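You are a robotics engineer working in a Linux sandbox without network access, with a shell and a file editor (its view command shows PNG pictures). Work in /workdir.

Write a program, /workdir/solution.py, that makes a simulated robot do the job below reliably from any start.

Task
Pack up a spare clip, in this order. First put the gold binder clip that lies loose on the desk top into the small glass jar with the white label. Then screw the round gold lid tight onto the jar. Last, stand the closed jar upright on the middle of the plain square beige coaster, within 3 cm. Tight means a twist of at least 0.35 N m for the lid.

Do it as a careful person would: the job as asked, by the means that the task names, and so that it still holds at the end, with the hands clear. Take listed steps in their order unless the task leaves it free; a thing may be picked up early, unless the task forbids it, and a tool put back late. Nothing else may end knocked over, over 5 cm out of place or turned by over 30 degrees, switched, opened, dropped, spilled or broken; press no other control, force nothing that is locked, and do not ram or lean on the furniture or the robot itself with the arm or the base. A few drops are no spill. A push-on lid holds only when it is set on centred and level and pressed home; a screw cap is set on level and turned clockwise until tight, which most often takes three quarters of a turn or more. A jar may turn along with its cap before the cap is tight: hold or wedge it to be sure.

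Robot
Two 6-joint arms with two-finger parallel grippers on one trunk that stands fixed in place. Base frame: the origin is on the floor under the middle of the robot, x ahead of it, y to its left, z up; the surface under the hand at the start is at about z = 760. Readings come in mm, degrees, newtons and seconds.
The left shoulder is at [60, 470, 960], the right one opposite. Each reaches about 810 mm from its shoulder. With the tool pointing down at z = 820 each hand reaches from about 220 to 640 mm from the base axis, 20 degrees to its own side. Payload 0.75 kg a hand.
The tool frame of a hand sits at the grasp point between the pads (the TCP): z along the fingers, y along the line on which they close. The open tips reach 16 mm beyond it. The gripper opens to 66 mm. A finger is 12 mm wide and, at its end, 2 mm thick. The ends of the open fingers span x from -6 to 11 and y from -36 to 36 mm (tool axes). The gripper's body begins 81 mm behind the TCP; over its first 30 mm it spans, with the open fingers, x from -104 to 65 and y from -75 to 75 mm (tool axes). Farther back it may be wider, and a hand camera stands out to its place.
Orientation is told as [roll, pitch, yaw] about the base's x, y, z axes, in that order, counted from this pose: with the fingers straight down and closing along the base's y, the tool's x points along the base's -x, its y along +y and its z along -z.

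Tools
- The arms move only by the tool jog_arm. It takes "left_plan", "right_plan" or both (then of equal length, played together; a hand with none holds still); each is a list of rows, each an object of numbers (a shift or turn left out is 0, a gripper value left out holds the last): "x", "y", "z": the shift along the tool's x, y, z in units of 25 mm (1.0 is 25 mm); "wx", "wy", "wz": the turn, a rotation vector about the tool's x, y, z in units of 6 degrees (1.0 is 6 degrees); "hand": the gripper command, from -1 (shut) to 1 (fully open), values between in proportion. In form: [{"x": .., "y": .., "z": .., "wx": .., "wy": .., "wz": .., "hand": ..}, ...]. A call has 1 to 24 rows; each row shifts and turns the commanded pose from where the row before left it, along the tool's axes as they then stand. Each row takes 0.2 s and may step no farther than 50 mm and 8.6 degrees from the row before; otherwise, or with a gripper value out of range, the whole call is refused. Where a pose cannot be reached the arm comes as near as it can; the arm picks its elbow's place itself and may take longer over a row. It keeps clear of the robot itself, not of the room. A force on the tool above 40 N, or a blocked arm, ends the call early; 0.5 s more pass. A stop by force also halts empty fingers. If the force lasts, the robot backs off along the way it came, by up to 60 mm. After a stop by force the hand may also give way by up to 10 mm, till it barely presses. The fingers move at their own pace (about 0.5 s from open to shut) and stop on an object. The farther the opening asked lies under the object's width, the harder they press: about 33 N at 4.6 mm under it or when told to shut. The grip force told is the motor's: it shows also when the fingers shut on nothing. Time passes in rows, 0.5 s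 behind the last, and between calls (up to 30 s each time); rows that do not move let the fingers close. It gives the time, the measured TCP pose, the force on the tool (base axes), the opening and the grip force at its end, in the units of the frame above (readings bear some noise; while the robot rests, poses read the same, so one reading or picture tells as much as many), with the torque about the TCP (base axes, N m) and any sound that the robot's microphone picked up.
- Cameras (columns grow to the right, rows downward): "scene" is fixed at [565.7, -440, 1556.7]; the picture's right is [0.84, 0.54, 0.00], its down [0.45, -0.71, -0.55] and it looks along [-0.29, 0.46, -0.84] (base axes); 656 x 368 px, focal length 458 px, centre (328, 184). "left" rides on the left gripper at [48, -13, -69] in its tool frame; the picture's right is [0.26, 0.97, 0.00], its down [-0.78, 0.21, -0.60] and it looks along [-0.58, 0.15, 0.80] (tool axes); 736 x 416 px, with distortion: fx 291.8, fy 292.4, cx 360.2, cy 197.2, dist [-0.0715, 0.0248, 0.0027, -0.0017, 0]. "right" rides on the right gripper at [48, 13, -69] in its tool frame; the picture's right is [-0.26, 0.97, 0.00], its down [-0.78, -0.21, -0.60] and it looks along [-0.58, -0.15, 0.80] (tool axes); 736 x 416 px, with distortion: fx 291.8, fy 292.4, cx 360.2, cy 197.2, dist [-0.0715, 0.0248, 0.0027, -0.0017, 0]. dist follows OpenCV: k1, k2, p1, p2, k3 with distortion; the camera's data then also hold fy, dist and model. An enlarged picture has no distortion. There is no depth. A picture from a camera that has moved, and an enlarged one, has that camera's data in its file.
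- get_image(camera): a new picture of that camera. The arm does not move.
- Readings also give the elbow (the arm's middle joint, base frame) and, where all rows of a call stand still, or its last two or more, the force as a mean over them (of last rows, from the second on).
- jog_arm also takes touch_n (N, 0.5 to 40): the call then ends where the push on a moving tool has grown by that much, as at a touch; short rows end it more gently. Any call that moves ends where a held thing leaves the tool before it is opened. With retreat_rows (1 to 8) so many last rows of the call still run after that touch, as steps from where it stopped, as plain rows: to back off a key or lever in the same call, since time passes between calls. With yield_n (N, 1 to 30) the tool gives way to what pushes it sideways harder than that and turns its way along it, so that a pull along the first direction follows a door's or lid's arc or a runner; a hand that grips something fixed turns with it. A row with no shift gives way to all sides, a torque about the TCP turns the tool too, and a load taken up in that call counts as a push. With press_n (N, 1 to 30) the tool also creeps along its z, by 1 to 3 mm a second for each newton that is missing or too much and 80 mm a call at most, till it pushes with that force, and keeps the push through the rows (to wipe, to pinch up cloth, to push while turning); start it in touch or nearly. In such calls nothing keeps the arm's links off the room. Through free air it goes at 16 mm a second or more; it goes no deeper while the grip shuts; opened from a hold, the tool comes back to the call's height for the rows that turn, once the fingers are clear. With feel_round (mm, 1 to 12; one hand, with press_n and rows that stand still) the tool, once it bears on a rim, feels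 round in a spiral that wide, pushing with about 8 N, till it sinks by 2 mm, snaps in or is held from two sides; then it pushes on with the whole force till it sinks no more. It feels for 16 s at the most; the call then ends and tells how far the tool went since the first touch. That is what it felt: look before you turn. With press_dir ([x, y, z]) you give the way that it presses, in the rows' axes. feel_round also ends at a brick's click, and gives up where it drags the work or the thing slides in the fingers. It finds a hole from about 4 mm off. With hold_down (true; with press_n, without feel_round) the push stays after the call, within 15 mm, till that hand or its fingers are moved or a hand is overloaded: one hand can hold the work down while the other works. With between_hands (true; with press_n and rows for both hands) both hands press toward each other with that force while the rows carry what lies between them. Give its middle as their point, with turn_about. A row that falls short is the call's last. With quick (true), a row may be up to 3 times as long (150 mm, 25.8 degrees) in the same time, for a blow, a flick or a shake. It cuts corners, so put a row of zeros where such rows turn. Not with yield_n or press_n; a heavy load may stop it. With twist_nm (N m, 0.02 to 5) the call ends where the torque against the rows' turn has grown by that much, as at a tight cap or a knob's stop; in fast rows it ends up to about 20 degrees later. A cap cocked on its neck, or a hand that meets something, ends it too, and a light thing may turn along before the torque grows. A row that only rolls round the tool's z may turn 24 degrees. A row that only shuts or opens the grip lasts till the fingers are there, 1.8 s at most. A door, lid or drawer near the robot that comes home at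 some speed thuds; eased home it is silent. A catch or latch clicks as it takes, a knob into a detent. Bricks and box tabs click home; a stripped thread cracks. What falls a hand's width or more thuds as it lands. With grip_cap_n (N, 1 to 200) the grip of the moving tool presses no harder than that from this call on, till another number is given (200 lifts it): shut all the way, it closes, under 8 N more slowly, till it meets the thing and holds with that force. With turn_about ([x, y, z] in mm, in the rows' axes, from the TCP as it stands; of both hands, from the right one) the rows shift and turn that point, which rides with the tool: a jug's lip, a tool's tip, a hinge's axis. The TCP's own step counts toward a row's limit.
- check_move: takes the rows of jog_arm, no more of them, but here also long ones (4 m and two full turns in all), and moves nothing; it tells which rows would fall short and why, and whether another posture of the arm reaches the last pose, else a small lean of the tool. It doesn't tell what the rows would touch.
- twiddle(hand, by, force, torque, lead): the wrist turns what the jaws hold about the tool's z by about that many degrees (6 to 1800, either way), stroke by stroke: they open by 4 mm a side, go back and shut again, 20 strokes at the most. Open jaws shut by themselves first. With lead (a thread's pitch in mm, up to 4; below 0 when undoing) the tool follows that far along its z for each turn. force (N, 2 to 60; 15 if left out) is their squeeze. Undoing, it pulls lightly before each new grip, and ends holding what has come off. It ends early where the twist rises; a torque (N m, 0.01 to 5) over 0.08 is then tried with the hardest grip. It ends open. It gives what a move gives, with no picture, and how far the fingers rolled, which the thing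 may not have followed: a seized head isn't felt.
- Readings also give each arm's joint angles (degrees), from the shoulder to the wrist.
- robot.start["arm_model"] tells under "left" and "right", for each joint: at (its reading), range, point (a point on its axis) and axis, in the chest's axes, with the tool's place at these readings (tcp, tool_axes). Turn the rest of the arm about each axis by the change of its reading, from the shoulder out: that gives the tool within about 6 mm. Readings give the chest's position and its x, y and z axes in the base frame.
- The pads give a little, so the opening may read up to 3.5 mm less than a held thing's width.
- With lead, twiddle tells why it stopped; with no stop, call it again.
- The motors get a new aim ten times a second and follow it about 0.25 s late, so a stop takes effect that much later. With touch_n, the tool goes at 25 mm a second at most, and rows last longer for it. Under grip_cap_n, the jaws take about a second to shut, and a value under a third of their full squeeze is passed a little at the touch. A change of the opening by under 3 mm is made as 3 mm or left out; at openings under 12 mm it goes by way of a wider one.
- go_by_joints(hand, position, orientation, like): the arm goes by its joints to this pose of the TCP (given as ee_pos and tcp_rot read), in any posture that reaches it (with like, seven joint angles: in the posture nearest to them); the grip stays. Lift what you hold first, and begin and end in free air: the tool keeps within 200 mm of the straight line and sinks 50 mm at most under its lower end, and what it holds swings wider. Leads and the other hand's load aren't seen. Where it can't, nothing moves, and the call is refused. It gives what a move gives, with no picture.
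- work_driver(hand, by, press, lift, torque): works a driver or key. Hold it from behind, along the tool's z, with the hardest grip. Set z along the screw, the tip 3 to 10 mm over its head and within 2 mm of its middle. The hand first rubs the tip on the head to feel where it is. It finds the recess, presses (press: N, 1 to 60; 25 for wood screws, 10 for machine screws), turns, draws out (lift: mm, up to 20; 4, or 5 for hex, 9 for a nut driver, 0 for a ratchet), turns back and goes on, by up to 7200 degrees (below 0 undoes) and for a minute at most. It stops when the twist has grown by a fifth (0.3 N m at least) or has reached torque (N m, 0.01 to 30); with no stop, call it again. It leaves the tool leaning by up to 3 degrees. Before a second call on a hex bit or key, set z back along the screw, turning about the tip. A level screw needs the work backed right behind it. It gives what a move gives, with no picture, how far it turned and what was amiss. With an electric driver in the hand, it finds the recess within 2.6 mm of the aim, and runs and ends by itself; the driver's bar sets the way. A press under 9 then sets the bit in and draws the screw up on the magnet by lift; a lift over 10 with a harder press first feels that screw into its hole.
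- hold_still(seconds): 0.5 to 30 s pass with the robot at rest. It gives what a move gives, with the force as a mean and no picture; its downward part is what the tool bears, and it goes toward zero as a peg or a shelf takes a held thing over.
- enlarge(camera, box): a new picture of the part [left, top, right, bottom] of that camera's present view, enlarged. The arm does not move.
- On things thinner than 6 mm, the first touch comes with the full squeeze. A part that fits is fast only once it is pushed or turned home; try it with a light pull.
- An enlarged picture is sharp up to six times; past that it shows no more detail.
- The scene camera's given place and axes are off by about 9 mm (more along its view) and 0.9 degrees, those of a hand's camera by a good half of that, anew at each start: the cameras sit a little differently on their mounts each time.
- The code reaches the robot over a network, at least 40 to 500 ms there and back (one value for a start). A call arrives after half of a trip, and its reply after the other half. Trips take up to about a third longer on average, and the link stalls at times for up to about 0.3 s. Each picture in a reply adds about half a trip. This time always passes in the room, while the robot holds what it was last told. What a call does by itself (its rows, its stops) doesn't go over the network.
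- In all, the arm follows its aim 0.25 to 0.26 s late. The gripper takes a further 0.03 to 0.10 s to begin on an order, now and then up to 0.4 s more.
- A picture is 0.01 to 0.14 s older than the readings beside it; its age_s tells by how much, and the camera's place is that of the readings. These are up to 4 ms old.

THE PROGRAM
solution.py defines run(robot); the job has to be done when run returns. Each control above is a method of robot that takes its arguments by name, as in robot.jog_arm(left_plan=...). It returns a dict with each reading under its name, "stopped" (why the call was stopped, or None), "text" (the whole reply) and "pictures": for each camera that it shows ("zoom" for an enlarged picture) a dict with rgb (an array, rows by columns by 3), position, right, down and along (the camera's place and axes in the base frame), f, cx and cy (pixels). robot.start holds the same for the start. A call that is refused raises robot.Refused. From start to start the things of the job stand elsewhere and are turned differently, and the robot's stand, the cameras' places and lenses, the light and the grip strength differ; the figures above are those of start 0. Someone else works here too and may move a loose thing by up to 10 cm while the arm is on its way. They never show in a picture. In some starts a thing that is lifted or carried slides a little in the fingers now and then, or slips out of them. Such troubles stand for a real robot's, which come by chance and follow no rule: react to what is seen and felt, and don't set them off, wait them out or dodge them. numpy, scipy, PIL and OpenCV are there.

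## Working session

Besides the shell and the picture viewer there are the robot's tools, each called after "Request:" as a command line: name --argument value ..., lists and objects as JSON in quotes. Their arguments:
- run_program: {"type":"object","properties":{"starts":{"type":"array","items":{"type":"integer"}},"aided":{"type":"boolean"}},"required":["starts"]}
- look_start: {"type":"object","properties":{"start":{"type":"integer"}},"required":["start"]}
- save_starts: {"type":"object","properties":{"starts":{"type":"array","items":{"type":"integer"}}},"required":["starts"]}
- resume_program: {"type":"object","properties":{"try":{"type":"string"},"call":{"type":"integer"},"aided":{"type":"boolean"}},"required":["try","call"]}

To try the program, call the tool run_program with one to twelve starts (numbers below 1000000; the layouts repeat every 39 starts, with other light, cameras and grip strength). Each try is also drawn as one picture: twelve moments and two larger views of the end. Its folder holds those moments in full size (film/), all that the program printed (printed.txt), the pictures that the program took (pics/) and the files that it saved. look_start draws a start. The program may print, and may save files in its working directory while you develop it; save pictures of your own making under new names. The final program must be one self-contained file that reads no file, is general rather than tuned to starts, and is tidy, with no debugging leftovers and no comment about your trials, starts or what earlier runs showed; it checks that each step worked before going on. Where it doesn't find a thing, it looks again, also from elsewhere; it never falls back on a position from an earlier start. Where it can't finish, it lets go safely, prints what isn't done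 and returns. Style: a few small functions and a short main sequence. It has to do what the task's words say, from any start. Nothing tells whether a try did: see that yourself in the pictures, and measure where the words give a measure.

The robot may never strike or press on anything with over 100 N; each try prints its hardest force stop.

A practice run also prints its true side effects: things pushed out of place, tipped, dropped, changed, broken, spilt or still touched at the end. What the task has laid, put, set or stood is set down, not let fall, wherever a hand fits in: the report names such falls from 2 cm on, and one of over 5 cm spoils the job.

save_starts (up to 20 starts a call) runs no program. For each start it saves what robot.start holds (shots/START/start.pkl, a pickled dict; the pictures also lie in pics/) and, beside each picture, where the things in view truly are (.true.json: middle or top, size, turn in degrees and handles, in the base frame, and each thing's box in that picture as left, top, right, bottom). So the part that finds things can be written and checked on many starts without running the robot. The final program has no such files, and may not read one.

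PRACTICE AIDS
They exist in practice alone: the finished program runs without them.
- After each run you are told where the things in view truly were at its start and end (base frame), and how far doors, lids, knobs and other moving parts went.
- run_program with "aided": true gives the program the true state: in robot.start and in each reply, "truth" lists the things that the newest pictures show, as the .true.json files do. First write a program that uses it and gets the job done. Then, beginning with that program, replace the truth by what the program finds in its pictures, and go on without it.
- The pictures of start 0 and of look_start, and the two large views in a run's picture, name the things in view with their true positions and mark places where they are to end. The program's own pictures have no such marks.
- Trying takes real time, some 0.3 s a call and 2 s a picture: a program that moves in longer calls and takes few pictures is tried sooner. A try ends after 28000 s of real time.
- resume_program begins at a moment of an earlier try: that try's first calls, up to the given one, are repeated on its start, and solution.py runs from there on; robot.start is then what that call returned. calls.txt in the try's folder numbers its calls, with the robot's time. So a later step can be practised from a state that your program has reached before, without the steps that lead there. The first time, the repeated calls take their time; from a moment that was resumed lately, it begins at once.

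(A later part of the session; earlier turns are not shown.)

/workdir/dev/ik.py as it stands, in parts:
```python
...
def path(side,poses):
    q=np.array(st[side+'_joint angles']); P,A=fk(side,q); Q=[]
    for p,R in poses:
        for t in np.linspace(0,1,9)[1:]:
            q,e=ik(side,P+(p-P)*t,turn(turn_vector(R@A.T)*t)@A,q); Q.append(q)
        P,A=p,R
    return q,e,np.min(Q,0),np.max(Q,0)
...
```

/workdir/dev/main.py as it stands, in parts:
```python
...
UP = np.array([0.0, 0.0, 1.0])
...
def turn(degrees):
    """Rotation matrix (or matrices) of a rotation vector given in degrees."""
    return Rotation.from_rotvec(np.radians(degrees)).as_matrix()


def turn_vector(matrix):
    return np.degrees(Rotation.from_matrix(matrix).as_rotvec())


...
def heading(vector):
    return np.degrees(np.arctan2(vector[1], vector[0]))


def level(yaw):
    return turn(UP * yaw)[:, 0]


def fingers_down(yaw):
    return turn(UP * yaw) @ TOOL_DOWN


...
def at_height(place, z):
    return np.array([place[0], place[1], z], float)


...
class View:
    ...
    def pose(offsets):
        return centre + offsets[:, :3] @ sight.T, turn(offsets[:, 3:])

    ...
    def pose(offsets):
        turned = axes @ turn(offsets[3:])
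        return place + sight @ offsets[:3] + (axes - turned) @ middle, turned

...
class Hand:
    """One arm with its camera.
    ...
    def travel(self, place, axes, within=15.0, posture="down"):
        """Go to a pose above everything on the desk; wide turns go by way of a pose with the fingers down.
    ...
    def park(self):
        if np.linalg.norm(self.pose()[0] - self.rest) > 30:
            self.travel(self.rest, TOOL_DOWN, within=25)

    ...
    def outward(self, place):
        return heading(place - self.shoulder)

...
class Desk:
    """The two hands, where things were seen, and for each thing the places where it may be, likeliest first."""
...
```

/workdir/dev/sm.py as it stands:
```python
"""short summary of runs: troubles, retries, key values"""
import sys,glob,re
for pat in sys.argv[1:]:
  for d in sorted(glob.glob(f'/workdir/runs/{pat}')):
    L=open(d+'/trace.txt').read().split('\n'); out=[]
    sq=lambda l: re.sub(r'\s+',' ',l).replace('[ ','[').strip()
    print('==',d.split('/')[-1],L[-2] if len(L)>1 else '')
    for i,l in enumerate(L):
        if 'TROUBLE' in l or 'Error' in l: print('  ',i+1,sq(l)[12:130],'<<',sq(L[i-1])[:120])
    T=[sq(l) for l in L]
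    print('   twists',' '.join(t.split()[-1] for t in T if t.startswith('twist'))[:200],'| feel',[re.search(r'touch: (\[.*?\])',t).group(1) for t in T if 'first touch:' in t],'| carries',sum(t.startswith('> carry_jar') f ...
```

```bash
cd /workdir; python dev/sm.py '022*'; for s in 2 5 0; do f=runs/022_start$s/trace.txt; n=$(grep -n TROUBLE $f | head -1 | cut -d: -f1); echo == $s; sed -n "$((n-16)),$((n))p" $f | grep -v TRUE | sed -E 's/([^ ]) +/\1 /g; s/\[ /[/g' | cut -c1-200; done
```

```text
== 022_start0 real 1003.38
   446 regrip the left arm cannot reach [352. 43. 856.] << TRUE lid [361, 33, 845] 51 0
   twists 0.20 0.10 0.32 0.32 0.54 0.61 0.59 0.65 0.02 0.01 0.01 0.01 0.00 -0.02 0.04 0.01 -0.01 -0.01 | feel ['[-3.6, 3.7, -0.4]'] | carries 2
== 022_start1 real 751.51
   twists 0.13 0.10 0.33 0.54 0.72 | feel ['[6.9, 0.4, -1.1]', '[-1.9, 3.8, -8.1]'] | carries 2
== 022_start2 real 678.66
   163 sight_ring the left arm cannot reach [287. -58. 887.] << #75 125.70 l 3 [282.9 -50.9 902.1] [-3.3 70.6 156.9] [-2.7 16.2 4.7] [0.02, -0.11, 0.32] w 66.0 0.0
   239 sight_ring the left arm cannot reach [287. -57. 887.] << #109 184.50 l 3 [284.1 -50.4 902.4] [-0.5 71.3 159.7] [-2.6 16. 5.4] [0.06, 0.09, 0.24] w 66.0 0.2
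   316 sight_ring the left arm cannot reach [289. -57. 888.] << #144 245.60 l 3 [286.2 -49.9 902.5] [-0.4 71.3 159.8] [-2.9 16.6 5.9] [0.07, 0.0, 0.24] w 66.0 0.1
   392 sight_ring the left arm cannot reach [288. -57. 888.] << #178 305.90 l 3 [284.8 -51. 901.2] [1. 70.7 161. ] [-2.4 15.3 4.6] [0.04, 0.11, 0.16] w 66.0 0.1
   468 sight_ring the left arm cannot reach [288. -58. 887.] << #212 365.60 l 3 [284.8 -51.9 900.9] [0. 70.6 160. ] [-2.2 16.5 4.8] [0.04, 0.15, 0.12] w 66.0 0.1
   twists  | feel [] | carries 1
== 022_start4 real 723.73
   twists 0.07 0.10 0.30 0.53 0.58 0.57 0.70 | feel ['[-6.1, 4.4, -8.3]'] | carries 2
== 022_start5 real 590.36
   125 sight_ring the left arm cannot reach [333. 89. 878.] << #57 110.00 l 3 [323.5 79.7 898.2] [8.6 68.2 178.5] [-1.4 -2.7 4.9] [0.07, -0.19, 0.29] w 66.0 0.0
   203 sight_ring the left arm cannot reach [333. 88. 879.] << #93 177.10 l 3 [326.7 81.2 894.4] [8.4 66.8 178.4] [-1.2 -2. 5.2] [0.02, -0.14, 0.28] w 66.0 0.1
   321 take the left arm cannot reach [235. -17. 792.] << #153 278.10 l 4 [229.8 -14.2 804.7] [-4. -21.4 -36.9] [-2. 9.8 8.3] [0.28, 0.35, 0.06] w 45.8 0.1
   438 take the left arm cannot reach [235. -17. 792.] << #212 379.90 l 4 [229.8 -7.7 804.4] [-3.6 -21. -37.6] [-2.8 11.6 8.2] [0.24, 0.31, -0.02] w 45.2 0.0
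   516 sight_ring the left arm cannot reach [333. 89. 878.] << #248 447.60 l 3 [327.1 82.9 894.7] [8.3 67.5 178.4] [-1.3 -0.2 4.4] [0.0, -0.34, 0.14] w 66.0 0.0
   twists  | feel [] | carries 0
== 022_start6 real 721.42
   twists 0.09 0.07 0.28 0.42 0.49 0.44 0.49 0.53 0.58 0.59 0.60 | feel ['[-3.1, 3.3, -6.2]'] | carries 2
== 2
   < measure_ring [310. -59.8 831.9]
   lean R[-0.8 1. 0. ]
  < sight_ring [310. -59.8 831.9]
 < sight_jar [310. -59.8 831.9]
 > sight_ring L [310. -59.8 831.9] R[-93.5 16.3 133.6] tipped
  #68 112.20 l 4 [304. -40.7 909.6] [0.4 -8.4 -64.9] [-0.6 2.6 -8.8] [-0.24, -0.23, -0.04] w 66.0 0.1
  #69 113.50 l 0 {hand:left} [254.3 40.6 939.9] [1.2 2.5 -65.7] [9.6 -21.1 -0.5] [-0.29, -0.03, 0.01] w 66.0 0.1
  #70 118.90 l 24 [275.3 -33.9 946.5] [17.6 62.4 -165.2] [-0.1 -21.5 -5.3] [0.08, 0.03, 0.35] w 66.0 0.0
  #71 120.50 l 5 [276.9 -48.2 952. ] [-8.5 69.2 152.5] [0.7 -20.4 -5.9] [-0.01, -0.01, 0.34] w 66.0 0.1
  #72 122.00 l 4 [280.2 -50.9 916.4] [-3.1 71. 156.9] [-0.9 -4.5 5. ] [0.05, -0.05, 0.26] w 66.0 0.1
  > measure_ring L [310. -59.8 831.9] 45 18 4
   fit_ring v73 -> ([307.2 -66.7 835.7] n[-0.4 1.4] 0.81)
  < measure_ring [306.7 -64.8 835.2]
  lean R[0.6 1.4 0. ]
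  #74 124.70 l 4 [282.8 -50.6 902.1] [-3.4 70.6 156.8] [-2.9 16.6 4.5] [0.05, -0.08, 0.3] w 66.0 0.1
  #75 125.70 l 3 [282.9 -50.9 902.1] [-3.3 70.6 156.9] [-2.7 16.2 4.7] [0.02, -0.11, 0.32] w 66.0 0.0
  !!! TROUBLE sight_ring the left arm cannot reach [287. -58. 887.]
== 5
   < measure_ring [349.1 70.9 833.6]
   lean R[3.2 -1.3 0. ]
  < sight_ring [349.1 70.9 833.6]
 < sight_jar [349.1 70.9 833.6]
 > sight_ring L [349.1 70.9 833.6] R[-98.9 7.9 141.2] tipped
  #50 96.30 l 4 [335.4 90. 908.9] [-3.9 0.1 -55.3] [-1. -0.5 -8.3] [-0.36, -0.27, 0.0] w 66.0 0.1
  #51 97.30 l 0 {hand:left} [325.7 86.7 935.8] [-3.2 0.7 -55.3] [0.1 0.4 -8.1] [-0.41, -0.19, 0.0] w 66.0 0.1
  #52 102.90 l 24 [319.8 77.4 953.8] [23.8 59.1 -149.2] [3.6 -15.4 -4.6] [0.11, -0.06, 0.4] w 66.0 0.0
  #53 104.60 l 5 [316.9 73.5 959.1] [5.1 68.7 175.8] [2.3 -14.7 -6.1] [0.04, -0.14, 0.38] w 66.0 0.1
  #54 106.20 l 4 [317.6 75.1 913.5] [8.8 69.1 178.7] [-1.5 -3.6 3.9] [0.04, -0.17, 0.33] w 66.0 0.0
  > measure_ring L [349.1 70.9 833.6] 45 18 4
   fit_ring v55 -> ([350.7 86.3 824.5] n[1.9 -0.7] 0.87)
  < measure_ring [353.6 85.3 825.5]
  lean R[2.6 -3.2 0.1]
  #56 108.80 l 4 [323.7 79.5 898.8] [8.8 68.3 178.8] [-1.6 -3. 4.3] [0.06, -0.22, 0.35] w 66.0 0.1
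  #57 110.00 l 3 [323.5 79.7 898.2] [8.6 68.2 178.5] [-1.4 -2.7 4.9] [0.07, -0.19, 0.29] w 66.0 0.0
  !!! TROUBLE sight_ring the left arm cannot reach [333. 89. 878.]
== 0
  twist L -> 0.10
  > regrip L ([352.2 42.8 856.2] R[0.9 -0.4 98.9])
   #205 344.50 l 1 {hand:1.00} [354.5 40.1 852.1] [0.4 -4.1 9.2] [1.6 0.1 5.3] [0.3, 0.21, 0.07] w 65.9 0.0
   #206 349.00 l 19 [352.5 55. 832.6] [-3.5 -3.6 96.9] [9.8 -7.3 4.8] [0.5, 0.48, -0.48] w 65.9 0.0
   #207 350.50 l 4 [354.1 54.1 833.3] [-3.9 -3. 98.6] [7.6 -0.8 -10.6] [0.77, -0.1, -0.65] w 65.9 0.2
   !!! TROUBLE regrip the left arm cannot reach [352. 43. 856.]
```

```bash
cd /workdir && cat dev/ik.py; python - <<'EOF'
import pickle, numpy as np
s=pickle.load(open('shots/0/start.pkl','rb'))
for k,v in s['arm_model']['left'].items(): print(k,np.round(v,2).tolist() if not isinstance(v,str) else v)
EOF
```

```text
import sys; sys.path.insert(0,'/workdir/dev')
import pickle
from main import *
np.set_printoptions(suppress=True,linewidth=200,precision=0)
st=pickle.load(open('/workdir/shots/0/start.pkl','rb'))
def fk(side,q):
    m=st['arm_model'][side]; R=np.eye(3); o=np.array(st['chest position'])
    for j in (0,1,3,4,5,6):
        a=unit(np.array(m['axis'][j])); p=np.array(m['point'][j]); piv=o+R@p
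        R=R@turn(a*(q[j]-m['at'][j])); o=piv-R@p
    return o+R@np.array(m['tcp']), R@np.array(m['tool_axes']).T
def ik(side,p,R,q0):
    def f(x):
        P,A=fk(side,np.insert(x,2,0)); return np.r_[P-p,turn_vector(A@R.T)*3]
    r=least_squares(f,np.delete(q0,2)); return np.insert(r.x,2,0),np.abs(r.fun).max()
def path(side,poses):
    q=np.array(st[side+'_joint angles']); P,A=fk(side,q); Q=[]
    for p,R in poses:
        for t in np.linspace(0,1,9)[1:]:
            q,e=ik(side,P+(p-P)*t,turn(turn_vector(R@A.T)*t)@A,q); Q.append(q)
        P,A=p,R
    return q,e,np.min(Q,0),np.max(Q,0)
if __name__=='__main__':
    print(fk('left',st['left_joint angles']))
    sh=np.array([60,470,960.])
    for jar in([350,40],[300,-40],[450,60],[350,130],[500,100]):
        p=np.array(jar+[850.]); o=heading(p-sh)
        for rel in(-90,-120,-140,90,120):
            A=fingers_down(o+rel)@turn([0,50,0])
            print(jar,rel,A[:,2].round(1)*10,path('left',[(p+UP*60,fingers_down(o+rel/2)),(p-16*A[:,2],A)]))
    for clip in([260,60],[350,0],[450,50],[500,150]):
        p=np.array(clip+[765.]); o=heading(p-sh)
        for rel in(-90,-45,0,20,45,90):
            A=fingers_down(o+rel)@turn([0,-35,0])
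            print(clip,rel,A[:,2].round(1)*10,path('left',[(p+UP*150,fingers_down(o+rel)),(p-16*A[:,2],A)]))
at [50.71, 10.37, 0.0, 83.22, 0.1, 87.19, 50.6]
range [[-175.0, 175.0], [-104.0, 70.0], [0.0, 0.0], [2.0, 178.0], [-175.0, 175.0], [-105.0, 126.0], [-175.0, 175.0]]
point [[60.0, 470.0, -48.0], [60.0, 470.0, 0.0], [60.0, 470.0, 0.0], [131.3, 382.9, 284.4], [257.7, 228.4, 271.9], [320.9, 151.1, 265.6], [319.8, 152.1, 160.9]]
axis [[0.0, 0.0, -1.0], [0.77, 0.63, 0.0], [0.0, 0.0, 0.0], [0.77, 0.63, 0.0], [-0.63, 0.77, 0.06], [0.77, 0.63, -0.0], [0.01, -0.01, 1.0]]Traceback (most recent call last):
  File "<stdin>", line 3, in <module>
    return _wrapfunc(a, 'round', decimals=decimals, out=out)
    return _wrapit(obj, method, *args, **kwds)
    result = getattr(arr, method)(*args, **kwds)
numpy._core._exceptions._UFuncOutputCastingError: Cannot cast ufunc 'multiply' output from dtype('float64') to dtype('bool') with casting rule 'same_kind'
```

View /workdir/runs/022_start5/film.png

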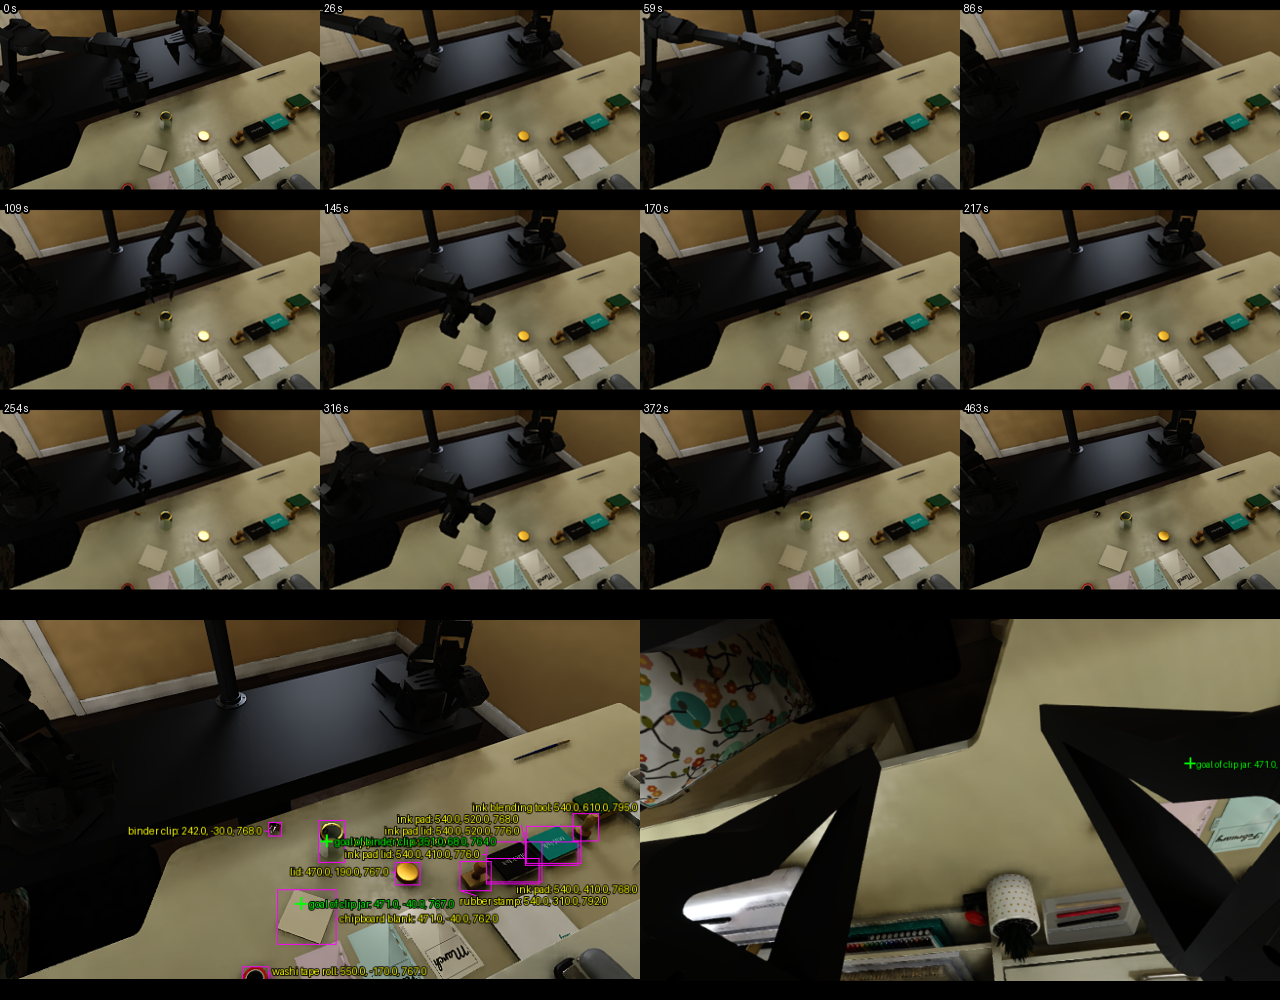

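```bash
cd /workdir && f=runs/022_start0/trace.txt; sed -n "415,450p" $f | sed -E 's/([^ ]) +/\1 /g; s/\[ /[/g' | cut -c1-260; grep -n -A3 -B3 '#153 ' runs/022_start5/trace.txt | sed -E 's/([^ ]) +/\1 /g; s/\[ /[/g' | cut -c1-260; ls runs/022_start5 runs/022_start5/film; sed -n 150,156p runs/022_start5/calls.txt | cut -c1-300
```

```text
  > regrip L ([352.2 42.8 856.2] R[0.9 -0.4 98.9])
   #198 329.90 l 1 {hand:1.00} [352.1 42.9 854.7] [-0.3 -4.6 9. ] [1.8 -3.2 4.6] [0.01, 0.04, 0.03] w 65.9 0.1
   TRUE binder clip [353, 39, 772] 51 179
   TRUE clip jar [350, 40, 804] -160 1
   TRUE lid [350, 41, 846] 142 1
   #199 334.30 l 19 [350.1 46.9 845.5] [-4. -1.2 98.5] [-4.5 6.6 1.1] [-0.22, -0.11, -0.03] w 65.9 0.0
   #200 335.60 l 3 [351.6 44.8 853.2] [-4. -1.5 98.9] [-10. 18. -1.] [-0.33, -0.21, -0.06] w 65.9 0.0
   #201 336.90 l 3 [351.3 42.6 856. ] [-3.7 -1.1 98.9] [-10.6 16.2 -1.6] [-0.19, 0.0, -0.03] w 65.9 0.0
   #202 338.40 l 1 {hand:-1.00} [351.6 42.5 856.1] [-3.8 -1.1 98.9] [-3.7 5.5 1.1] [0.22, 0.15, 0.03] w 46.1 33.0
   TRUE binder clip [354, 39, 772] 51 179
  #203 342.10 l 15 {press_n:4 twist_nm:0.30} [354.2 40.6 855.4] [0.3 -4.2 9.8] [-3.9 5.7 8.7] [0.71, 0.59, 0.18] w 46.1 32.7
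  TRUE binder clip [355, 38, 773] 51 178
  TRUE clip jar [351, 40, 805] -160 2
  TRUE lid [350, 41, 846] 53 2
  #204 343.50 l 4 [354.3 40.5 855.3] [0.3 -4.2 9.4] [-3.8 6.9 8.6] [0.6, 0.51, 0.15] w 46.1 33.0
  TRUE clip jar [351, 40, 804] -160 2
  TRUE lid [350, 41, 845] 53 2
  twist L -> 0.10
  > regrip L ([352.2 42.8 856.2] R[0.9 -0.4 98.9])
   #205 344.50 l 1 {hand:1.00} [354.5 40.1 852.1] [0.4 -4.1 9.2] [1.6 0.1 5.3] [0.3, 0.21, 0.07] w 65.9 0.0
   TRUE binder clip [355, 38, 772] 51 179
   TRUE clip jar [351, 40, 804] -161 1
   TRUE lid [351, 40, 845] 53 1
   #206 349.00 l 19 [352.5 55. 832.6] [-3.5 -3.6 96.9] [9.8 -7.3 4.8] [0.5, 0.48, -0.48] w 65.9 0.0
   TRUE binder clip [362, 33, 772] 50 180
   TRUE clip jar [358, 35, 804] -162 0
   TRUE lid [358, 35, 845] 51 0
   #207 350.50 l 4 [354.1 54.1 833.3] [-3.9 -3. 98.6] [7.6 -0.8 -10.6] [0.77, -0.1, -0.65] w 65.9 0.2
   TRUE binder clip [365, 32, 772] 49 180
   TRUE clip jar [361, 33, 804] -163 0
   TRUE lid [361, 33, 845] 51 0
   !!! TROUBLE regrip the left arm cannot reach [352. 43. 856.]
> clear_hands <class '__main__.Refused'>
 > put_back L
  > release L
   #208 351.30 l 1 {hand:1.00} [354. 53.9 833.6] [-3.9 -2.9 98.7] [7.3 -0.4 -9.7] [0.79, -0.12, -0.61] w 65.9 0.5
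317- > take L [241.1 -22.4 762.8] R[-6.8 -19.2 -38.4] (21.00 28.00)
318- #151 275.90 l 4 [229.6 -13.8 805.2] [-4. -21.4 -36.9] [-2.1 11.8 7.7] [0.33, 0.28, 0.12] w 45.8 0.1
319- #152 277.00 l 4 [229.7 -14. 804.8] [-4.1 -21.4 -36.9] [-2.9 10.4 8.3] [0.31, 0.32, 0.07] w 45.8 0.0
320: #153 278.10 l 4 [229.8 -14.2 804.7] [-4. -21.4 -36.9] [-2. 9.8 8.3] [0.28, 0.35, 0.06] w 45.8 0.1
321- !!! TROUBLE take the left arm cannot reach [235. -17. 792.]
322-> clear_hands <class '__main__.Refused'>
323- > put_back L
runs/022_start5:
calls.txt
film
film.png
main_copy.py
pics
printed.txt
solution.py
trace.txt
v

runs/022_start5/film:
00_0s.png
01_26s.png
02_59s.png
03_86s.png
04_109s.png
05_145s.png
06_170s.png
07_217s.png
08_254s.png
09_316s.png
10_372s.png
11_463s.png
150 274.2 s enlarge
151 275.9 s jog_arm
152 277.0 s jog_arm
153 278.1 s jog_arm
154 279.2 s jog_arm
155 281.2 s jog_arm
156 282.1 s jog_arm
```

```bash
cd /workdir && f=runs/022_start0/trace.txt; sed -n "451,700p" $f | grep -v 'TRUE binder' | grep -v scan | sed -E 's/([^ ]) +/\1 /g; s/\[ /[/g' | cut -c1-200 | awk '/> screw_lid/{f=1} f' | head -120
```

```text
 > screw_lid L [364.9 17.9 837.5] 98.00
  #241 415.70 l 20 [367.5 22.6 910.1] [-4.1 0. 98.2] [-13.9 23.6 -4.5] [-0.4, -0.13, -0.05] w 65.9 0.0
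  TRUE clip jar [357, 41, 804] -156 0
  TRUE lid [357, 41, 845] 56 0
  > sight_lid L [364.9 17.9 837.5] R[0. 0. 98.] (75 48)
   #242 416.90 l 3 [366.4 19.1 909.7] [-4.4 0.7 97.8] [14.7 -20.6 2.2] [0.31, 0.16, -0.02] w 65.9 0.0
   fit_solid v243 -> ([359.4 35.6 841.3] R[0. 0. 0.] 0.70)
   #244 419.20 l 4 [357.1 36.5 884.4] [-4.8 0.9 97.5] [14.3 -22.8 -0.1] [0.33, 0.22, -0.04] w 65.9 0.0
   fit_solid v245 -> ([358. 40.8 838. ] R[0. 0. 0.] 0.90)
  < sight_lid [358. 40.8 838. ]
  > take L [358. 40.8 841. ] R[0. 0. 98.] (43.80 48.80)
   #246 421.40 l 4 [357.3 43.4 869.5] [-4.8 0.9 97.8] [13.3 -21.8 -1.7] [0.31, 0.21, 0.1] w 65.9 0.1
   #247 422.80 l 4 [358.9 42.7 856.2] [-4.6 0.6 97.8] [2.8 -5.4 6.4] [0.31, 0.2, 0.07] w 65.9 0.0
   #248 424.40 l 1 {hand:-1.00} [359.2 42.7 855.9] [-4.6 0.6 97.8] [3.4 -4.7 8.3] [0.35, 0.27, 0.07] w 46.1 33.1
  #249 428.90 l 15 {press_n:4 twist_nm:0.30} [360.6 43.5 855.1] [-1.8 -4.3 20.3] [-0.6 2.5 0.5] [-0.31, -0.03, -0.18] w 46.4 32.9 stopped in row 14 (left): the torque grew by the amount asked
  TRUE clip jar [357, 42, 804] -156 1
  TRUE lid [357, 43, 844] -22 1
  > regrip L ([359.2 42.7 855.9] R[0.4 -0.1 98.1])
   #250 429.90 l 1 {hand:1.00} [360.7 43.6 855.2] [-1.9 -4.3 20.8] [0.1 0.2 -0.3] [0.01, -0.01, -0.03] w 65.9 0.1
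   TRUE clip jar [358, 42, 804] -156 1
   TRUE lid [357, 43, 845] -22 1
   #251 434.00 l 17 [357.7 43.6 851.2] [-4.3 0. 98.1] [-7.6 13. -1.2] [-0.31, -0.16, -0.04] w 65.9 0.0
   TRUE clip jar [358, 43, 804] -156 1
   #252 435.30 l 3 [357.6 43.4 853.1] [-4.2 -0.2 98.1] [-10.5 17.5 -2.1] [-0.37, -0.17, -0.02] w 65.9 0.1
   #253 436.60 l 3 [358.8 41.5 857.5] [-4.3 -0.1 98.2] [-13.3 19. -1.5] [-0.32, -0.17, -0.01] w 65.9 0.0
   #254 438.20 l 1 {hand:-1.00} [359.2 41.5 857.7] [-4.3 -0.1 98. ] [-8.4 13.9 0.1] [-0.3, -0.14, -0.01] w 46.1 33.3
   TRUE lid [357, 44, 845] -22 1
  > tighten L 0.15
   #255 439.00 l 1 [359.6 41.7 857.6] [-4.3 -0.1 97.8] [-5.9 8.1 0.1] [0.11, -0.04, 0.34] w 46.1 33.3
   TRUE lid [357, 43, 845] -22 1
   #256 440.50 l 4 [359.7 41.7 857.5] [-4.3 -0.1 97.7] [-5.9 8. 0.2] [0.03, -0.08, 0.32] w 46.1 33.6
   TRUE lid [358, 43, 845] -22 1
   twist L -> 0.32
   #257 441.30 l 1 [360.1 41.8 857.7] [-4.3 -0.1 96.3] [-5.7 6.3 1.1] [0.18, 0.0, 0.35] w 46.1 32.6
   TRUE clip jar [358, 43, 804] -157 1
   TRUE lid [358, 44, 844] -24 1
   #258 442.80 l 4 [360.2 41.7 857.6] [-4.2 -0.1 96.3] [-5.5 5.3 0.9] [0.12, -0.06, 0.33] w 46.1 32.9
   TRUE clip jar [359, 43, 804] -157 1
   twist L -> 0.32
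   #259 443.60 l 1 [360.5 41.8 857.7] [-4.3 -0.2 95.5] [-4.4 7.1 0.5] [-0.13, 0.22, 0.54] w 46.1 32.7
   TRUE clip jar [359, 43, 804] -158 1
   TRUE lid [359, 44, 844] -24 1
   #260 445.10 l 4 [360.5 41.7 857.6] [-4.3 -0.2 95.4] [-4.5 6. 0.4] [-0.08, 0.17, 0.54] w 46.1 33.0
   TRUE lid [359, 44, 844] -25 1
   twist L -> 0.54
   #261 446.00 l 1 [360.6 41.8 857.6] [-4.3 -0.3 94.4] [-1.5 2.7 1.5] [0.15, 0.4, 0.62] w 46.1 32.6
   TRUE clip jar [359, 43, 804] -159 1
   TRUE lid [359, 44, 844] -26 1
   #262 447.40 l 4 [360.6 41.7 857.6] [-4.3 -0.3 94.3] [-1.7 3.3 3. ] [0.11, 0.35, 0.62] w 46.1 32.9
   twist L -> 0.61
   #263 448.30 l 1 [360.9 41.8 857.3] [-4.2 -0.3 92.7] [5. -7.2 4.7] [0.45, 0.23, 0.61] w 46.1 32.7
   TRUE lid [359, 44, 844] -27 1
   #264 449.70 l 4 [360.9 41.7 857.3] [-4.2 -0.3 92.6] [3.6 -6.7 4.5] [0.38, 0.25, 0.62] w 46.1 33.0
   twist L -> 0.59
   #265 450.80 l 1 [360.9 41.9 857.3] [-4.2 -0.4 91.5] [-0.7 1.7 3.7] [0.07, 0.32, 0.66] w 46.1 33.2
   TRUE lid [359, 44, 844] -28 1
   #266 452.30 l 4 [361. 41.8 857.3] [-4.2 -0.4 91.3] [2.2 -5.8 5. ] [0.33, 0.43, 0.68] w 46.1 33.0
   TRUE clip jar [359, 43, 804] -160 1
   TRUE lid [359, 44, 844] -29 1
   twist L -> 0.65
   #267 453.90 l 1 [371.8 50.7 858.7] [-5.1 -2. 88. ] [-1.1 12.7 0.3] [-0.27, -0.04, -0.01] w 46.1 32.9
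   TRUE clip jar [371, 57, 805] -163 4
   TRUE lid [370, 54, 845] -33 4
   #268 454.90 l 4 [371.7 50.3 858.8] [-5.1 -1.9 88. ] [-0.1 0. 0.5] [0.02, 0.06, 0.02] w 46.1 32.1 stopped in row 1 (right): the held thing left the tool
   TRUE clip jar [371, 57, 806] -164 5
   TRUE lid [370, 54, 845] -33 5
   twist L -> 0.02
   #269 455.80 l 1 [371.8 50.2 858.8] [-5.1 -2. 86.7] [3.5 -5.9 2.3] [0.37, 0.15, 0.04] w 46.1 32.5
   TRUE clip jar [371, 57, 805] -165 5
   TRUE lid [370, 53, 845] -34 5
   #270 457.20 l 4 [371.8 50.2 858.7] [-5.1 -2. 86.6] [3.9 -4. 1.5] [0.31, 0.13, 0.04] w 46.1 32.9
   twist L -> 0.01
   #271 458.10 l 1 [371.8 50.2 858.8] [-5. -2.1 85.3] [-2.3 4.7 -2.3] [-0.36, -0.32, -0.02] w 46.1 32.4
   TRUE clip jar [371, 56, 805] -166 5
   TRUE lid [370, 53, 845] -36 5
   #272 459.50 l 4 [371.6 50.4 858.8] [-4.9 -2.2 85.2] [-2.9 4. -0.6] [-0.28, -0.28, -0.02] w 46.1 32.7
   TRUE clip jar [371, 57, 806] -166 5
   TRUE lid [370, 54, 845] -36 5
   twist L -> 0.01
   #273 460.40 l 1 [371.6 50.3 858.8] [-4.9 -2.3 83.7] [2.5 -4.2 1.1] [0.32, 0.08, 0.04] w 46.1 32.7
   TRUE clip jar [371, 57, 806] -168 5
   TRUE lid [370, 54, 845] -37 5
   #274 461.90 l 4 [371.6 50.4 858.8] [-4.9 -2.3 83.6] [1.8 -3.3 2.3] [0.29, 0.08, 0.04] w 46.1 32.4
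   twist L -> 0.01
   #275 462.70 l 1 [371.7 50.2 858.7] [-4.9 -2.3 82.3] [3.5 -5.6 1.9] [0.36, 0.17, 0.03] w 46.1 33.0
   TRUE clip jar [371, 56, 806] -169 5
   TRUE lid [370, 53, 845] -39 5
   #276 464.10 l 4 [371.7 50.2 858.7] [-4.9 -2.3 82.3] [2.8 -4. 2.3] [0.35, 0.15, 0.04] w 46.1 32.8
   TRUE clip jar [371, 56, 805] -169 5
   twist L -> 0.00
   #277 465.10 l 1 [370.9 50.8 858.7] [-4.6 -2.6 80.8] [-6. 8.7 -2.9] [-0.1, -0.18, -0.03] w 46.1 32.4
   TRUE clip jar [371, 57, 806] -171 5
   TRUE lid [369, 54, 846] -40 5
   #278 466.60 l 4 [371. 50.8 858.7] [-4.6 -2.6 80.6] [2. -3.2 1.3] [0.27, 0.14, 0.01] w 46.1 32.5
   TRUE lid [369, 54, 845] -40 5
   twist L -> -0.02
   #279 467.60 l 1 [370.9 50.5 858.7] [-4.7 -2.7 79.4] [2.4 -3.7 2.1] [0.25, 0.2, 0.1] w 46.1 32.7
   TRUE clip jar [371, 57, 806] -172 5
   TRUE lid [370, 54, 845] -42 5
   #280 469.10 l 4 [370.9 50.5 858.7] [-4.7 -2.7 79.2] [1.2 -3.3 1. ] [0.28, 0.06, 0.07] w 46.1 32.6
   TRUE clip jar [371, 57, 806] -173 5
   TRUE lid [370, 54, 846] -42 5
   twist L -> 0.04
   #281 469.90 l 1 [371. 50.3 858.7] [-4.7 -2.8 77.8] [3.8 -5. 2.7] [0.35, 0.19, 0.03] w 46.1 32.9
   TRUE clip jar [371, 57, 806] -174 5
   TRUE lid [370, 53, 846] -43 5
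   #282 471.40 l 4 [371. 50.3 858.7] [-4.7 -2.8 77.8] [2.7 -5.2 1.7] [0.32, 0.15, 0.04] w 46.1 32.6
   TRUE lid [370, 53, 845] -43 5
   twist L -> 0.01
   #283 472.30 l 1 [371. 50.1 858.6] [-4.6 -2.8 76.4] [2.1 -3.6 0.7] [0.19, 0.03, -0.01] w 46.1 32.5
   TRUE clip jar [372, 56, 806] -175 5
   TRUE lid [370, 53, 846] -45 5
   #284 473.80 l 4 [371. 50.1 858.6] [-4.6 -2.8 76.2] [0. -0.2 -1.2] [-0.01, -0.08, -0.01] w 46.1 32.4
   TRUE clip jar [372, 56, 806] -176 5
   twist L -> -0.01
   #285 474.60 l 1 [370.9 50. 858.6] [-4.5 -2.9 74.8] [1.6 -3.8 1.5] [0.27, 0.08, 0.03] w 46.1 32.8
   TRUE clip jar [372, 56, 806] -177 5
   TRUE lid [370, 53, 846] -46 5
   #286 476.00 l 4 [371. 50.1 858.6] [-4.5 -2.9 74.8] [1.5 -2.9 0.2] [0.22, 0.07, 0.01] w 46.1 32.5
   twist L -> -0.01
```

```bash
cd /workdir
cat > solution.py <<'EOF'
import sys; sys.path.insert(0,'/workdir/dev')
from main import *
np.set_printoptions(suppress=True,linewidth=200,precision=0)
def rows_to(h,poses):
    tcp,tool=h.pose(); rows=[]
    for p,R in poses:
        step=np.r_[(p-tcp)@tool/25,turn_vector(tool.T@R)/6]; rows.append(dict(zip(("x","y","z","wx","wy","wz"),step.tolist()))); tcp,tool=p,R
    return rows
def run(robot):
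    h=Hand(robot,'left')
    for p,R in (([235,-17],turn([-4,0,0])@fingers_down(-37)@turn([0,-20,0])),([287,-58],fingers_down(160)@turn([0,70,0])),([180,0],fingers_down(-70))):
        poses=[(np.array(p+[980.]),fingers_down(-80)),(np.array(p+[980.]),R)]+[(np.array(p+[z]),R) for z in np.arange(960,750,-10.)]
        r=robot.check_move(left_plan=rows_to(h,poses))
        print(r['text'][:1500]); print([k for k in r])
    print(robot.start['text'][:3000])
EOF
```

```text
(no output)
```

Request:
run_program --starts '[5]' --aided true

```text
start 5: the program ran to its end; ended at 1 s after 3 calls; force stops 0; side effects: none; picture: runs/023_start5/film.png
truly, at the start (base frame, mm): binder clip middle [242.0, -30.0, 768.0], turned 45.0 degrees; bead jar top [351.0, 68.0, 764.0], turned -69.0 degrees; clip jar middle [351.0, 68.0, 804.0], turned -69.0 degrees; chipboard blank middle [471.0, -40.0, 762.0], turned 46.0 degrees; washi tape roll middle [550.0, -170.0, 767.0], turned -90.0 degrees; lid middle [470.0, 190.0, 767.0], turned -90.0 degrees; chipboard divider middle [615.0, -54.0, 761.0], turned -92.0 degrees; chipboard divider middle [615.0, 56.0, 761.0], turned -90.0 degrees; rubber stamp middle [540.0, 310.0, 792.0], turned -90.0 degrees; chipboard divider middle [615.0, 166.0, 761.0], turned -88.0 degrees; ink pad lid middle [540.0, 410.0, 776.0], turned -90.0 degrees
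truly, at the end (base frame, mm): binder clip middle [242.0, -30.0, 768.0], turned 45.0 degrees; bead jar top [351.0, 68.0, 764.0], turned -69.0 degrees; clip jar middle [351.0, 68.0, 804.0], turned -69.0 degrees; chipboard blank middle [471.0, -40.0, 762.0], turned 46.0 degrees; washi tape roll middle [550.0, -170.0, 767.0], turned -90.0 degrees; lid middle [470.0, 190.0, 767.0], turned -90.0 degrees; chipboard divider middle [615.0, -54.0, 761.0], turned -92.0 degrees; chipboard divider middle [615.0, 56.0, 761.0], turned -90.0 degrees; rubber stamp middle [540.0, 310.0, 792.0], turned -90.0 degrees; chipboard divider middle [615.0, 166.0, 761.0], turned -88.0 degrees; ink pad lid middle [540.0, 410.0, 776.0], turned -90.0 degrees
left hand would fall short: row 1, 2, 3, 4, 5, 6, 7, 20, 21, 22, 23 (row 1: the arm would meet the other arm; short by 105.0 mm and 39.0 degrees; no clear posture reaches the last pose from here; it does with the tool turned by [-2.0, 14.0, -5.0] degrees about the base axes)
['stopped', 'text', 'left hand would fall short', 'truth', 'pictures']
left hand would fall short: row 1, 2, 3, 4, 5, 6, 7, 8, 9, 10, 11, 12, 13, 14, 15, 16, 17, 18, 19, 20, 21, 22, 23 (row 1: the arm would meet the other arm; short by 123.0 mm and 42.0 degrees; no clear posture reaches the last pose from here)
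['stopped', 'text', 'left hand would fall short', 'truth', 'pictures']
left hand would fall short: row 15, 16, 17, 18, 19, 20, 21, 22, 23 (row 15: the arm would meet the robot's body; short by 5.0 mm and 0.0 degrees; no clear posture reaches the last pose from here)
['stopped', 'text', 'left hand would fall short', 'truth', 'pictures']
time: 0.0
left_ee_pos: [316.8, 159.3, 1072.9]
left_tcp_rot: [0.5, 0.4, 0.0]
left_contact_force: [-0.2, 0.2, 0.7]
left_torque: [0.01, 0.03, 0.02]
left_width: 66.0
left_finger_force: 0.1
left_joint angles: [50.4, 9.2, 0.0, 75.9, 0.0, 95.6, 50.3]
left_elbow: [127.9, 388.1, 1247.0]
right_ee_pos: [348.3, -60.6, 997.8]
right_tcp_rot: [-0.7, 0.5, 0.1]
right_contact_force: [0.6, 0.1, 0.2]
right_torque: [0.0, -0.05, 0.0]
right_width: 66.0
right_finger_force: 0.0
right_joint angles: [54.8, 30.6, 0.0, 57.6, 0.0, 92.6, 54.7]
right_elbow: [177.0, -303.0, 1187.9]
chest position: [-0.1, 0.1, 960.0]
chest axes: [[1.0, 0.0, 0.0], [0.0, 1.0, 0.0], [0.0, 0.0, 1.0]]
```

```bash
cd /workdir && cat > solution.py <<'EOF'
import sys,re; sys.path.insert(0,'/workdir/dev')
from main import *
np.set_printoptions(suppress=True,linewidth=200,precision=0)
def rows_to(h,poses):
    tcp,tool=h.pose(); rows=[]
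    for p,R in poses:
        step=np.r_[(p-tcp)@tool/25,turn_vector(tool.T@R)/6]; rows.append(dict(zip(("x","y","z","wx","wy","wz"),step.tolist()))); tcp,tool=p,R
    return rows
def first(robot,h,pre,poses):
    r=robot.check_move(**{h.side+'_plan':rows_to(h,pre+poses)}); t=r['text']
    m=re.search(r'row (\d+): ([^;]*)',t)
    if not m: return 'ok'
    n=int(m.group(1))-len(pre)-1
    why='' if 'body' in m.group(2) else m.group(2)[:25]
    return (str(int(poses[n][0][0])) if n>=0 else 'pre')+why
def run(robot):
    d=Desk(robot); d.left.park(); d.right.park(); h=d.left
    print('min x for the clip pick; yaw: pitch -20, pitch 0')
    for yaw in range(-210,121,30):
        out=[]
        for pitch in (-20,-10,0):
            R=fingers_down(yaw)@turn([0,pitch,0])
            pre=[(np.array([340,100,950.]),fingers_down((yaw-50)/2)),(np.array([340,100,950.]),R),(np.array([340,100,778.]),R)]
            out.append(first(robot,h,pre,[(np.array([x,100,778.]),R) for x in np.arange(330,180,-8.)]))
        print(yaw,out)
    print('tipped, z 870')
    for yaw in (-190,-160,80,60,100):
        R=fingers_down(yaw)@turn([0,70,0])
        pre=[(np.array([450,50,950.]),fingers_down((yaw-50)/2)),(np.array([450,50,950.]),fingers_down(yaw)),(np.array([450,50,950.]),R),(np.array([450,50,870.]),R)]
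        print(yaw,first(robot,h,pre,[(np.array([x,50,870.]),R) for x in np.arange(440,250,-10.)]))
    h=d.right
    for y in (100,30,-40):
        out=[]
        for back,z in ((85,837),(54,823),(8,814)):
            def P(x):
                ring=np.array([x,y,z*1.]); yaw=h.outward(ring); a=level(yaw); return ring-back*a,turn(np.cross(a,UP)*77)@fingers_down(yaw)
            if h.posture!='side': h.travel(P(400)[0]+UP*100,P(400)[1],8,'side')
            out.append(first(robot,h,[],[P(x) for x in np.arange(420,240,-10.)]))
        print('holder',y,out)
    print(robot.check_move(right_plan=[{}])['text'])
EOF
```

```text
(no output)
```

Request:
run_program --starts '[5]' --aided true

```text
start 5: the program ran to its end; ended at 25 s after 56 calls; force stops 0; side effects: none; picture: runs/024_start5/film.png
truly, at the start (base frame, mm): binder clip middle [242.0, -30.0, 768.0], turned 45.0 degrees; bead jar top [351.0, 68.0, 764.0], turned -69.0 degrees; clip jar middle [351.0, 68.0, 804.0], turned -69.0 degrees; chipboard blank middle [471.0, -40.0, 762.0], turned 46.0 degrees; washi tape roll middle [550.0, -170.0, 767.0], turned -90.0 degrees; lid middle [470.0, 190.0, 767.0], turned -90.0 degrees; chipboard divider middle [615.0, -54.0, 761.0], turned -92.0 degrees; chipboard divider middle [615.0, 56.0, 761.0], turned -90.0 degrees; rubber stamp middle [540.0, 310.0, 792.0], turned -90.0 degrees; chipboard divider middle [615.0, 166.0, 761.0], turned -88.0 degrees; ink pad lid middle [540.0, 410.0, 776.0], turned -90.0 degrees
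truly, at the end (base frame, mm): bead jar top [351.0, 68.0, 764.0], turned -69.0 degrees; clip jar middle [351.0, 68.0, 804.0], turned -69.0 degrees; chipboard blank middle [471.0, -40.0, 762.0], turned 46.0 degrees; lid middle [470.0, 190.0, 767.0], turned -90.0 degrees; chipboard divider middle [615.0, 56.0, 761.0], turned -90.0 degrees; chipboard divider middle [615.0, -54.0, 761.0], turned -92.0 degrees; washi tape roll middle [550.0, -170.0, 767.0], turned -90.0 degrees; chipboard divider middle [615.0, 166.0, 761.0], turned -88.0 degrees; rubber stamp middle [540.0, 310.0, 792.0], turned -90.0 degrees; ink pad lid middle [540.0, 410.0, 776.0], turned -90.0 degrees; ink pad middle [540.0, 410.0, 768.0], turned -90.0 degrees; ink pad lid middle [540.0, 520.0, 776.0], turned -90.0 degrees; ink pad middle [540.0, 520.0, 768.0], turned -90.0 degrees; ink blending tool middle [540.0, 610.0, 795.0], turned -90.0 degrees
min x for the clip pick; yaw: pitch -20, pitch 0
-210 ['202', '210', '226']
-180 ['ok', '186', '194']
-150 ['210', '210', '226']
-120 ['226', '226', '234']
-90 ['234', '226', '226']
-60 ['242', '242', '234']
-30 ['242', '234', '226']
0 ['250', '210', '202']
30 ['234', '234', '226']
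60 ['242', '234', '234']
90 ['234', '226', '226']
120 ['306joint 6 at its end (1 is ', '306joint 6 at its end (1 is ', '290joint 6 at its end (1 is ']
tipped, z 870
-190 320
-160 320
80 ok
60 ok
100 ok
holder 100 ['249', '279', '277']
holder 30 ['245', '276', '276']
holder -40 ['249', '282', '276']
every row is in reach
```

```bash
cd /workdir && cat > dev/t2.py <<'EOF'
from ik import *
sh=np.array([60,470,960.])
for jar in([350,40],[300,-40],[420,60],[350,130],[400,-90],[280,100]):
    p=np.array(jar+[870.]); o=heading(p-sh)
    for rel in(-135,135):
        A=fingers_down(o+rel)@turn([0,70,0]); stn=at_height(sh+470*level(o),960)
        print(jar,rel,path('left',[(stn,fingers_down(o)),(p+UP*85,A),(p,A)]))
EOF
cd dev && python t2.py; cd ..; grep -ho 'hand:-1.00.* w [0-9.]* [0-9.]*' runs/022*/trace.txt | awk '{print $(NF-1),$NF}' | sort | uniq | tr '\n' ';'
```

```text
[350, 40] -135 (array([ 75.,  35.,   0., 106., -97.,  58., -41.]), np.float64(1.3642420526593924e-12), array([ 51.,  12.,   0.,  69., -97.,  58., -56.]), array([ 76.,  35.,   0., 107.,   0.,  88.,  44.]))
[350, 40] 135 (array([ 37.,  35.,   0., 106.,  97.,  58.,  41.]), np.float64(3.637978807091713e-12), array([36., 12.,  0., 69., -0., 58., -0.]), array([ 56.,  35.,   0., 107.,  97.,  88.,  56.]))
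[300, -40] -135 (array([ 82.,  40.,   0.,  95., -95.,  57., -48.]), np.float64(1.9397816686250735e-12), array([ 53.,  12.,   0.,  64., -95.,  56., -62.]), array([83., 40.,  0., 95.,  0., 89., 44.]))
[300, -40] 135 (array([48., 40.,  0., 95., 95., 56., 48.]), np.float64(3.296918293926865e-12), array([46., 12.,  0., 64., -0., 56., -0.]), array([65., 40.,  0., 95., 95., 89., 62.]))
[420, 60] -135 (array([ 67.,  38.,   0., 100., -96.,  57., -46.]), np.float64(1.1937117960769683e-12), array([ 49.,  12.,   0.,  66., -96.,  57., -60.]), array([ 68.,  38.,   0., 100.,   0.,  89.,  44.]))
[420, 60] 135 (array([ 31.,  38.,   0., 100.,  96.,  57.,  45.]), np.float64(3.637978807091713e-12), array([30., 12.,  0., 66., -0., 57., -0.]), array([ 50.,  38.,   0., 100.,  96.,  89.,  59.]))
[350, 130] -135 (array([ 72.,  28.,   0., 123., -99.,  62., -32.]), np.float64(1.8189894035458565e-12), array([ 50.,  12.,   0.,  74., -99.,  61., -48.]), array([ 73.,  28.,   0., 123.,   0.,  86.,  44.]))
[350, 130] 135 (array([ 27.,  28.,   0., 123.,  99.,  62.,  31.]), np.float64(5.229594535194337e-12), array([26., 12.,  0., 74., -0., 61., -0.]), array([ 51.,  28.,   0., 123.,  99.,  86.,  48.]))
[400, -90] -135 (array([ 73.,  54.,   0.,  65., -86.,  54., -67.]), np.float64(8.512301974406e-12), array([ 52.,  12.,   0.,  45., -86.,  54., -79.]), array([75., 54.,  0., 83.,  0., 95., 44.]))
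[400, -90] 135 (array([44., 54.,  0., 65., 86., 54., 67.]), np.float64(7.30437932361383e-12), array([43., 12.,  0., 45., -0., 54., -0.]), array([59., 54.,  0., 83., 86., 95., 79.]))
[280, 100] -135 (array([ 83.,  26.,   0., 126., -99.,  63., -30.]), np.float64(3.751665644813329e-12), array([ 52.,  12.,   0.,  75., -99.,  61., -47.]), array([ 83.,  26.,   0., 126.,   0.,  86.,  44.]))
[280, 100] 135 (array([ 35.,  26.,   0., 126.,  99.,  63.,  29.]), np.float64(4.661160346586257e-12), array([35., 12.,  0., 75., -0., 61., -0.]), array([ 59.,  26.,   0., 126.,  99.,  86.,  47.]))
23.8 26.9;23.8 32.7;24.0 32.8;24.0 33.2;39.7 32.4;39.8 33.5;40.1 33.0;40.1 33.3;40.9 27.8;45.6 32.3;45.6 32.9;45.6 33.1;45.7 32.7;45.8 32.5;45.8 32.9;45.8 33.6;45.9 26.8;45.9 27.2;45.9 33.5;45.9 33.6;46.0 32.6;46.0 32.9;46.0 33.3;46.1 32.4;46.1 32.7;46.1 33.0;46.1 33.1;46.1 33.3;46.2 26.8;46.2 27.7;53.4 32.9;53.8 33.2;54.4 32.8;54.5 27.4;54.6 32.9;
```

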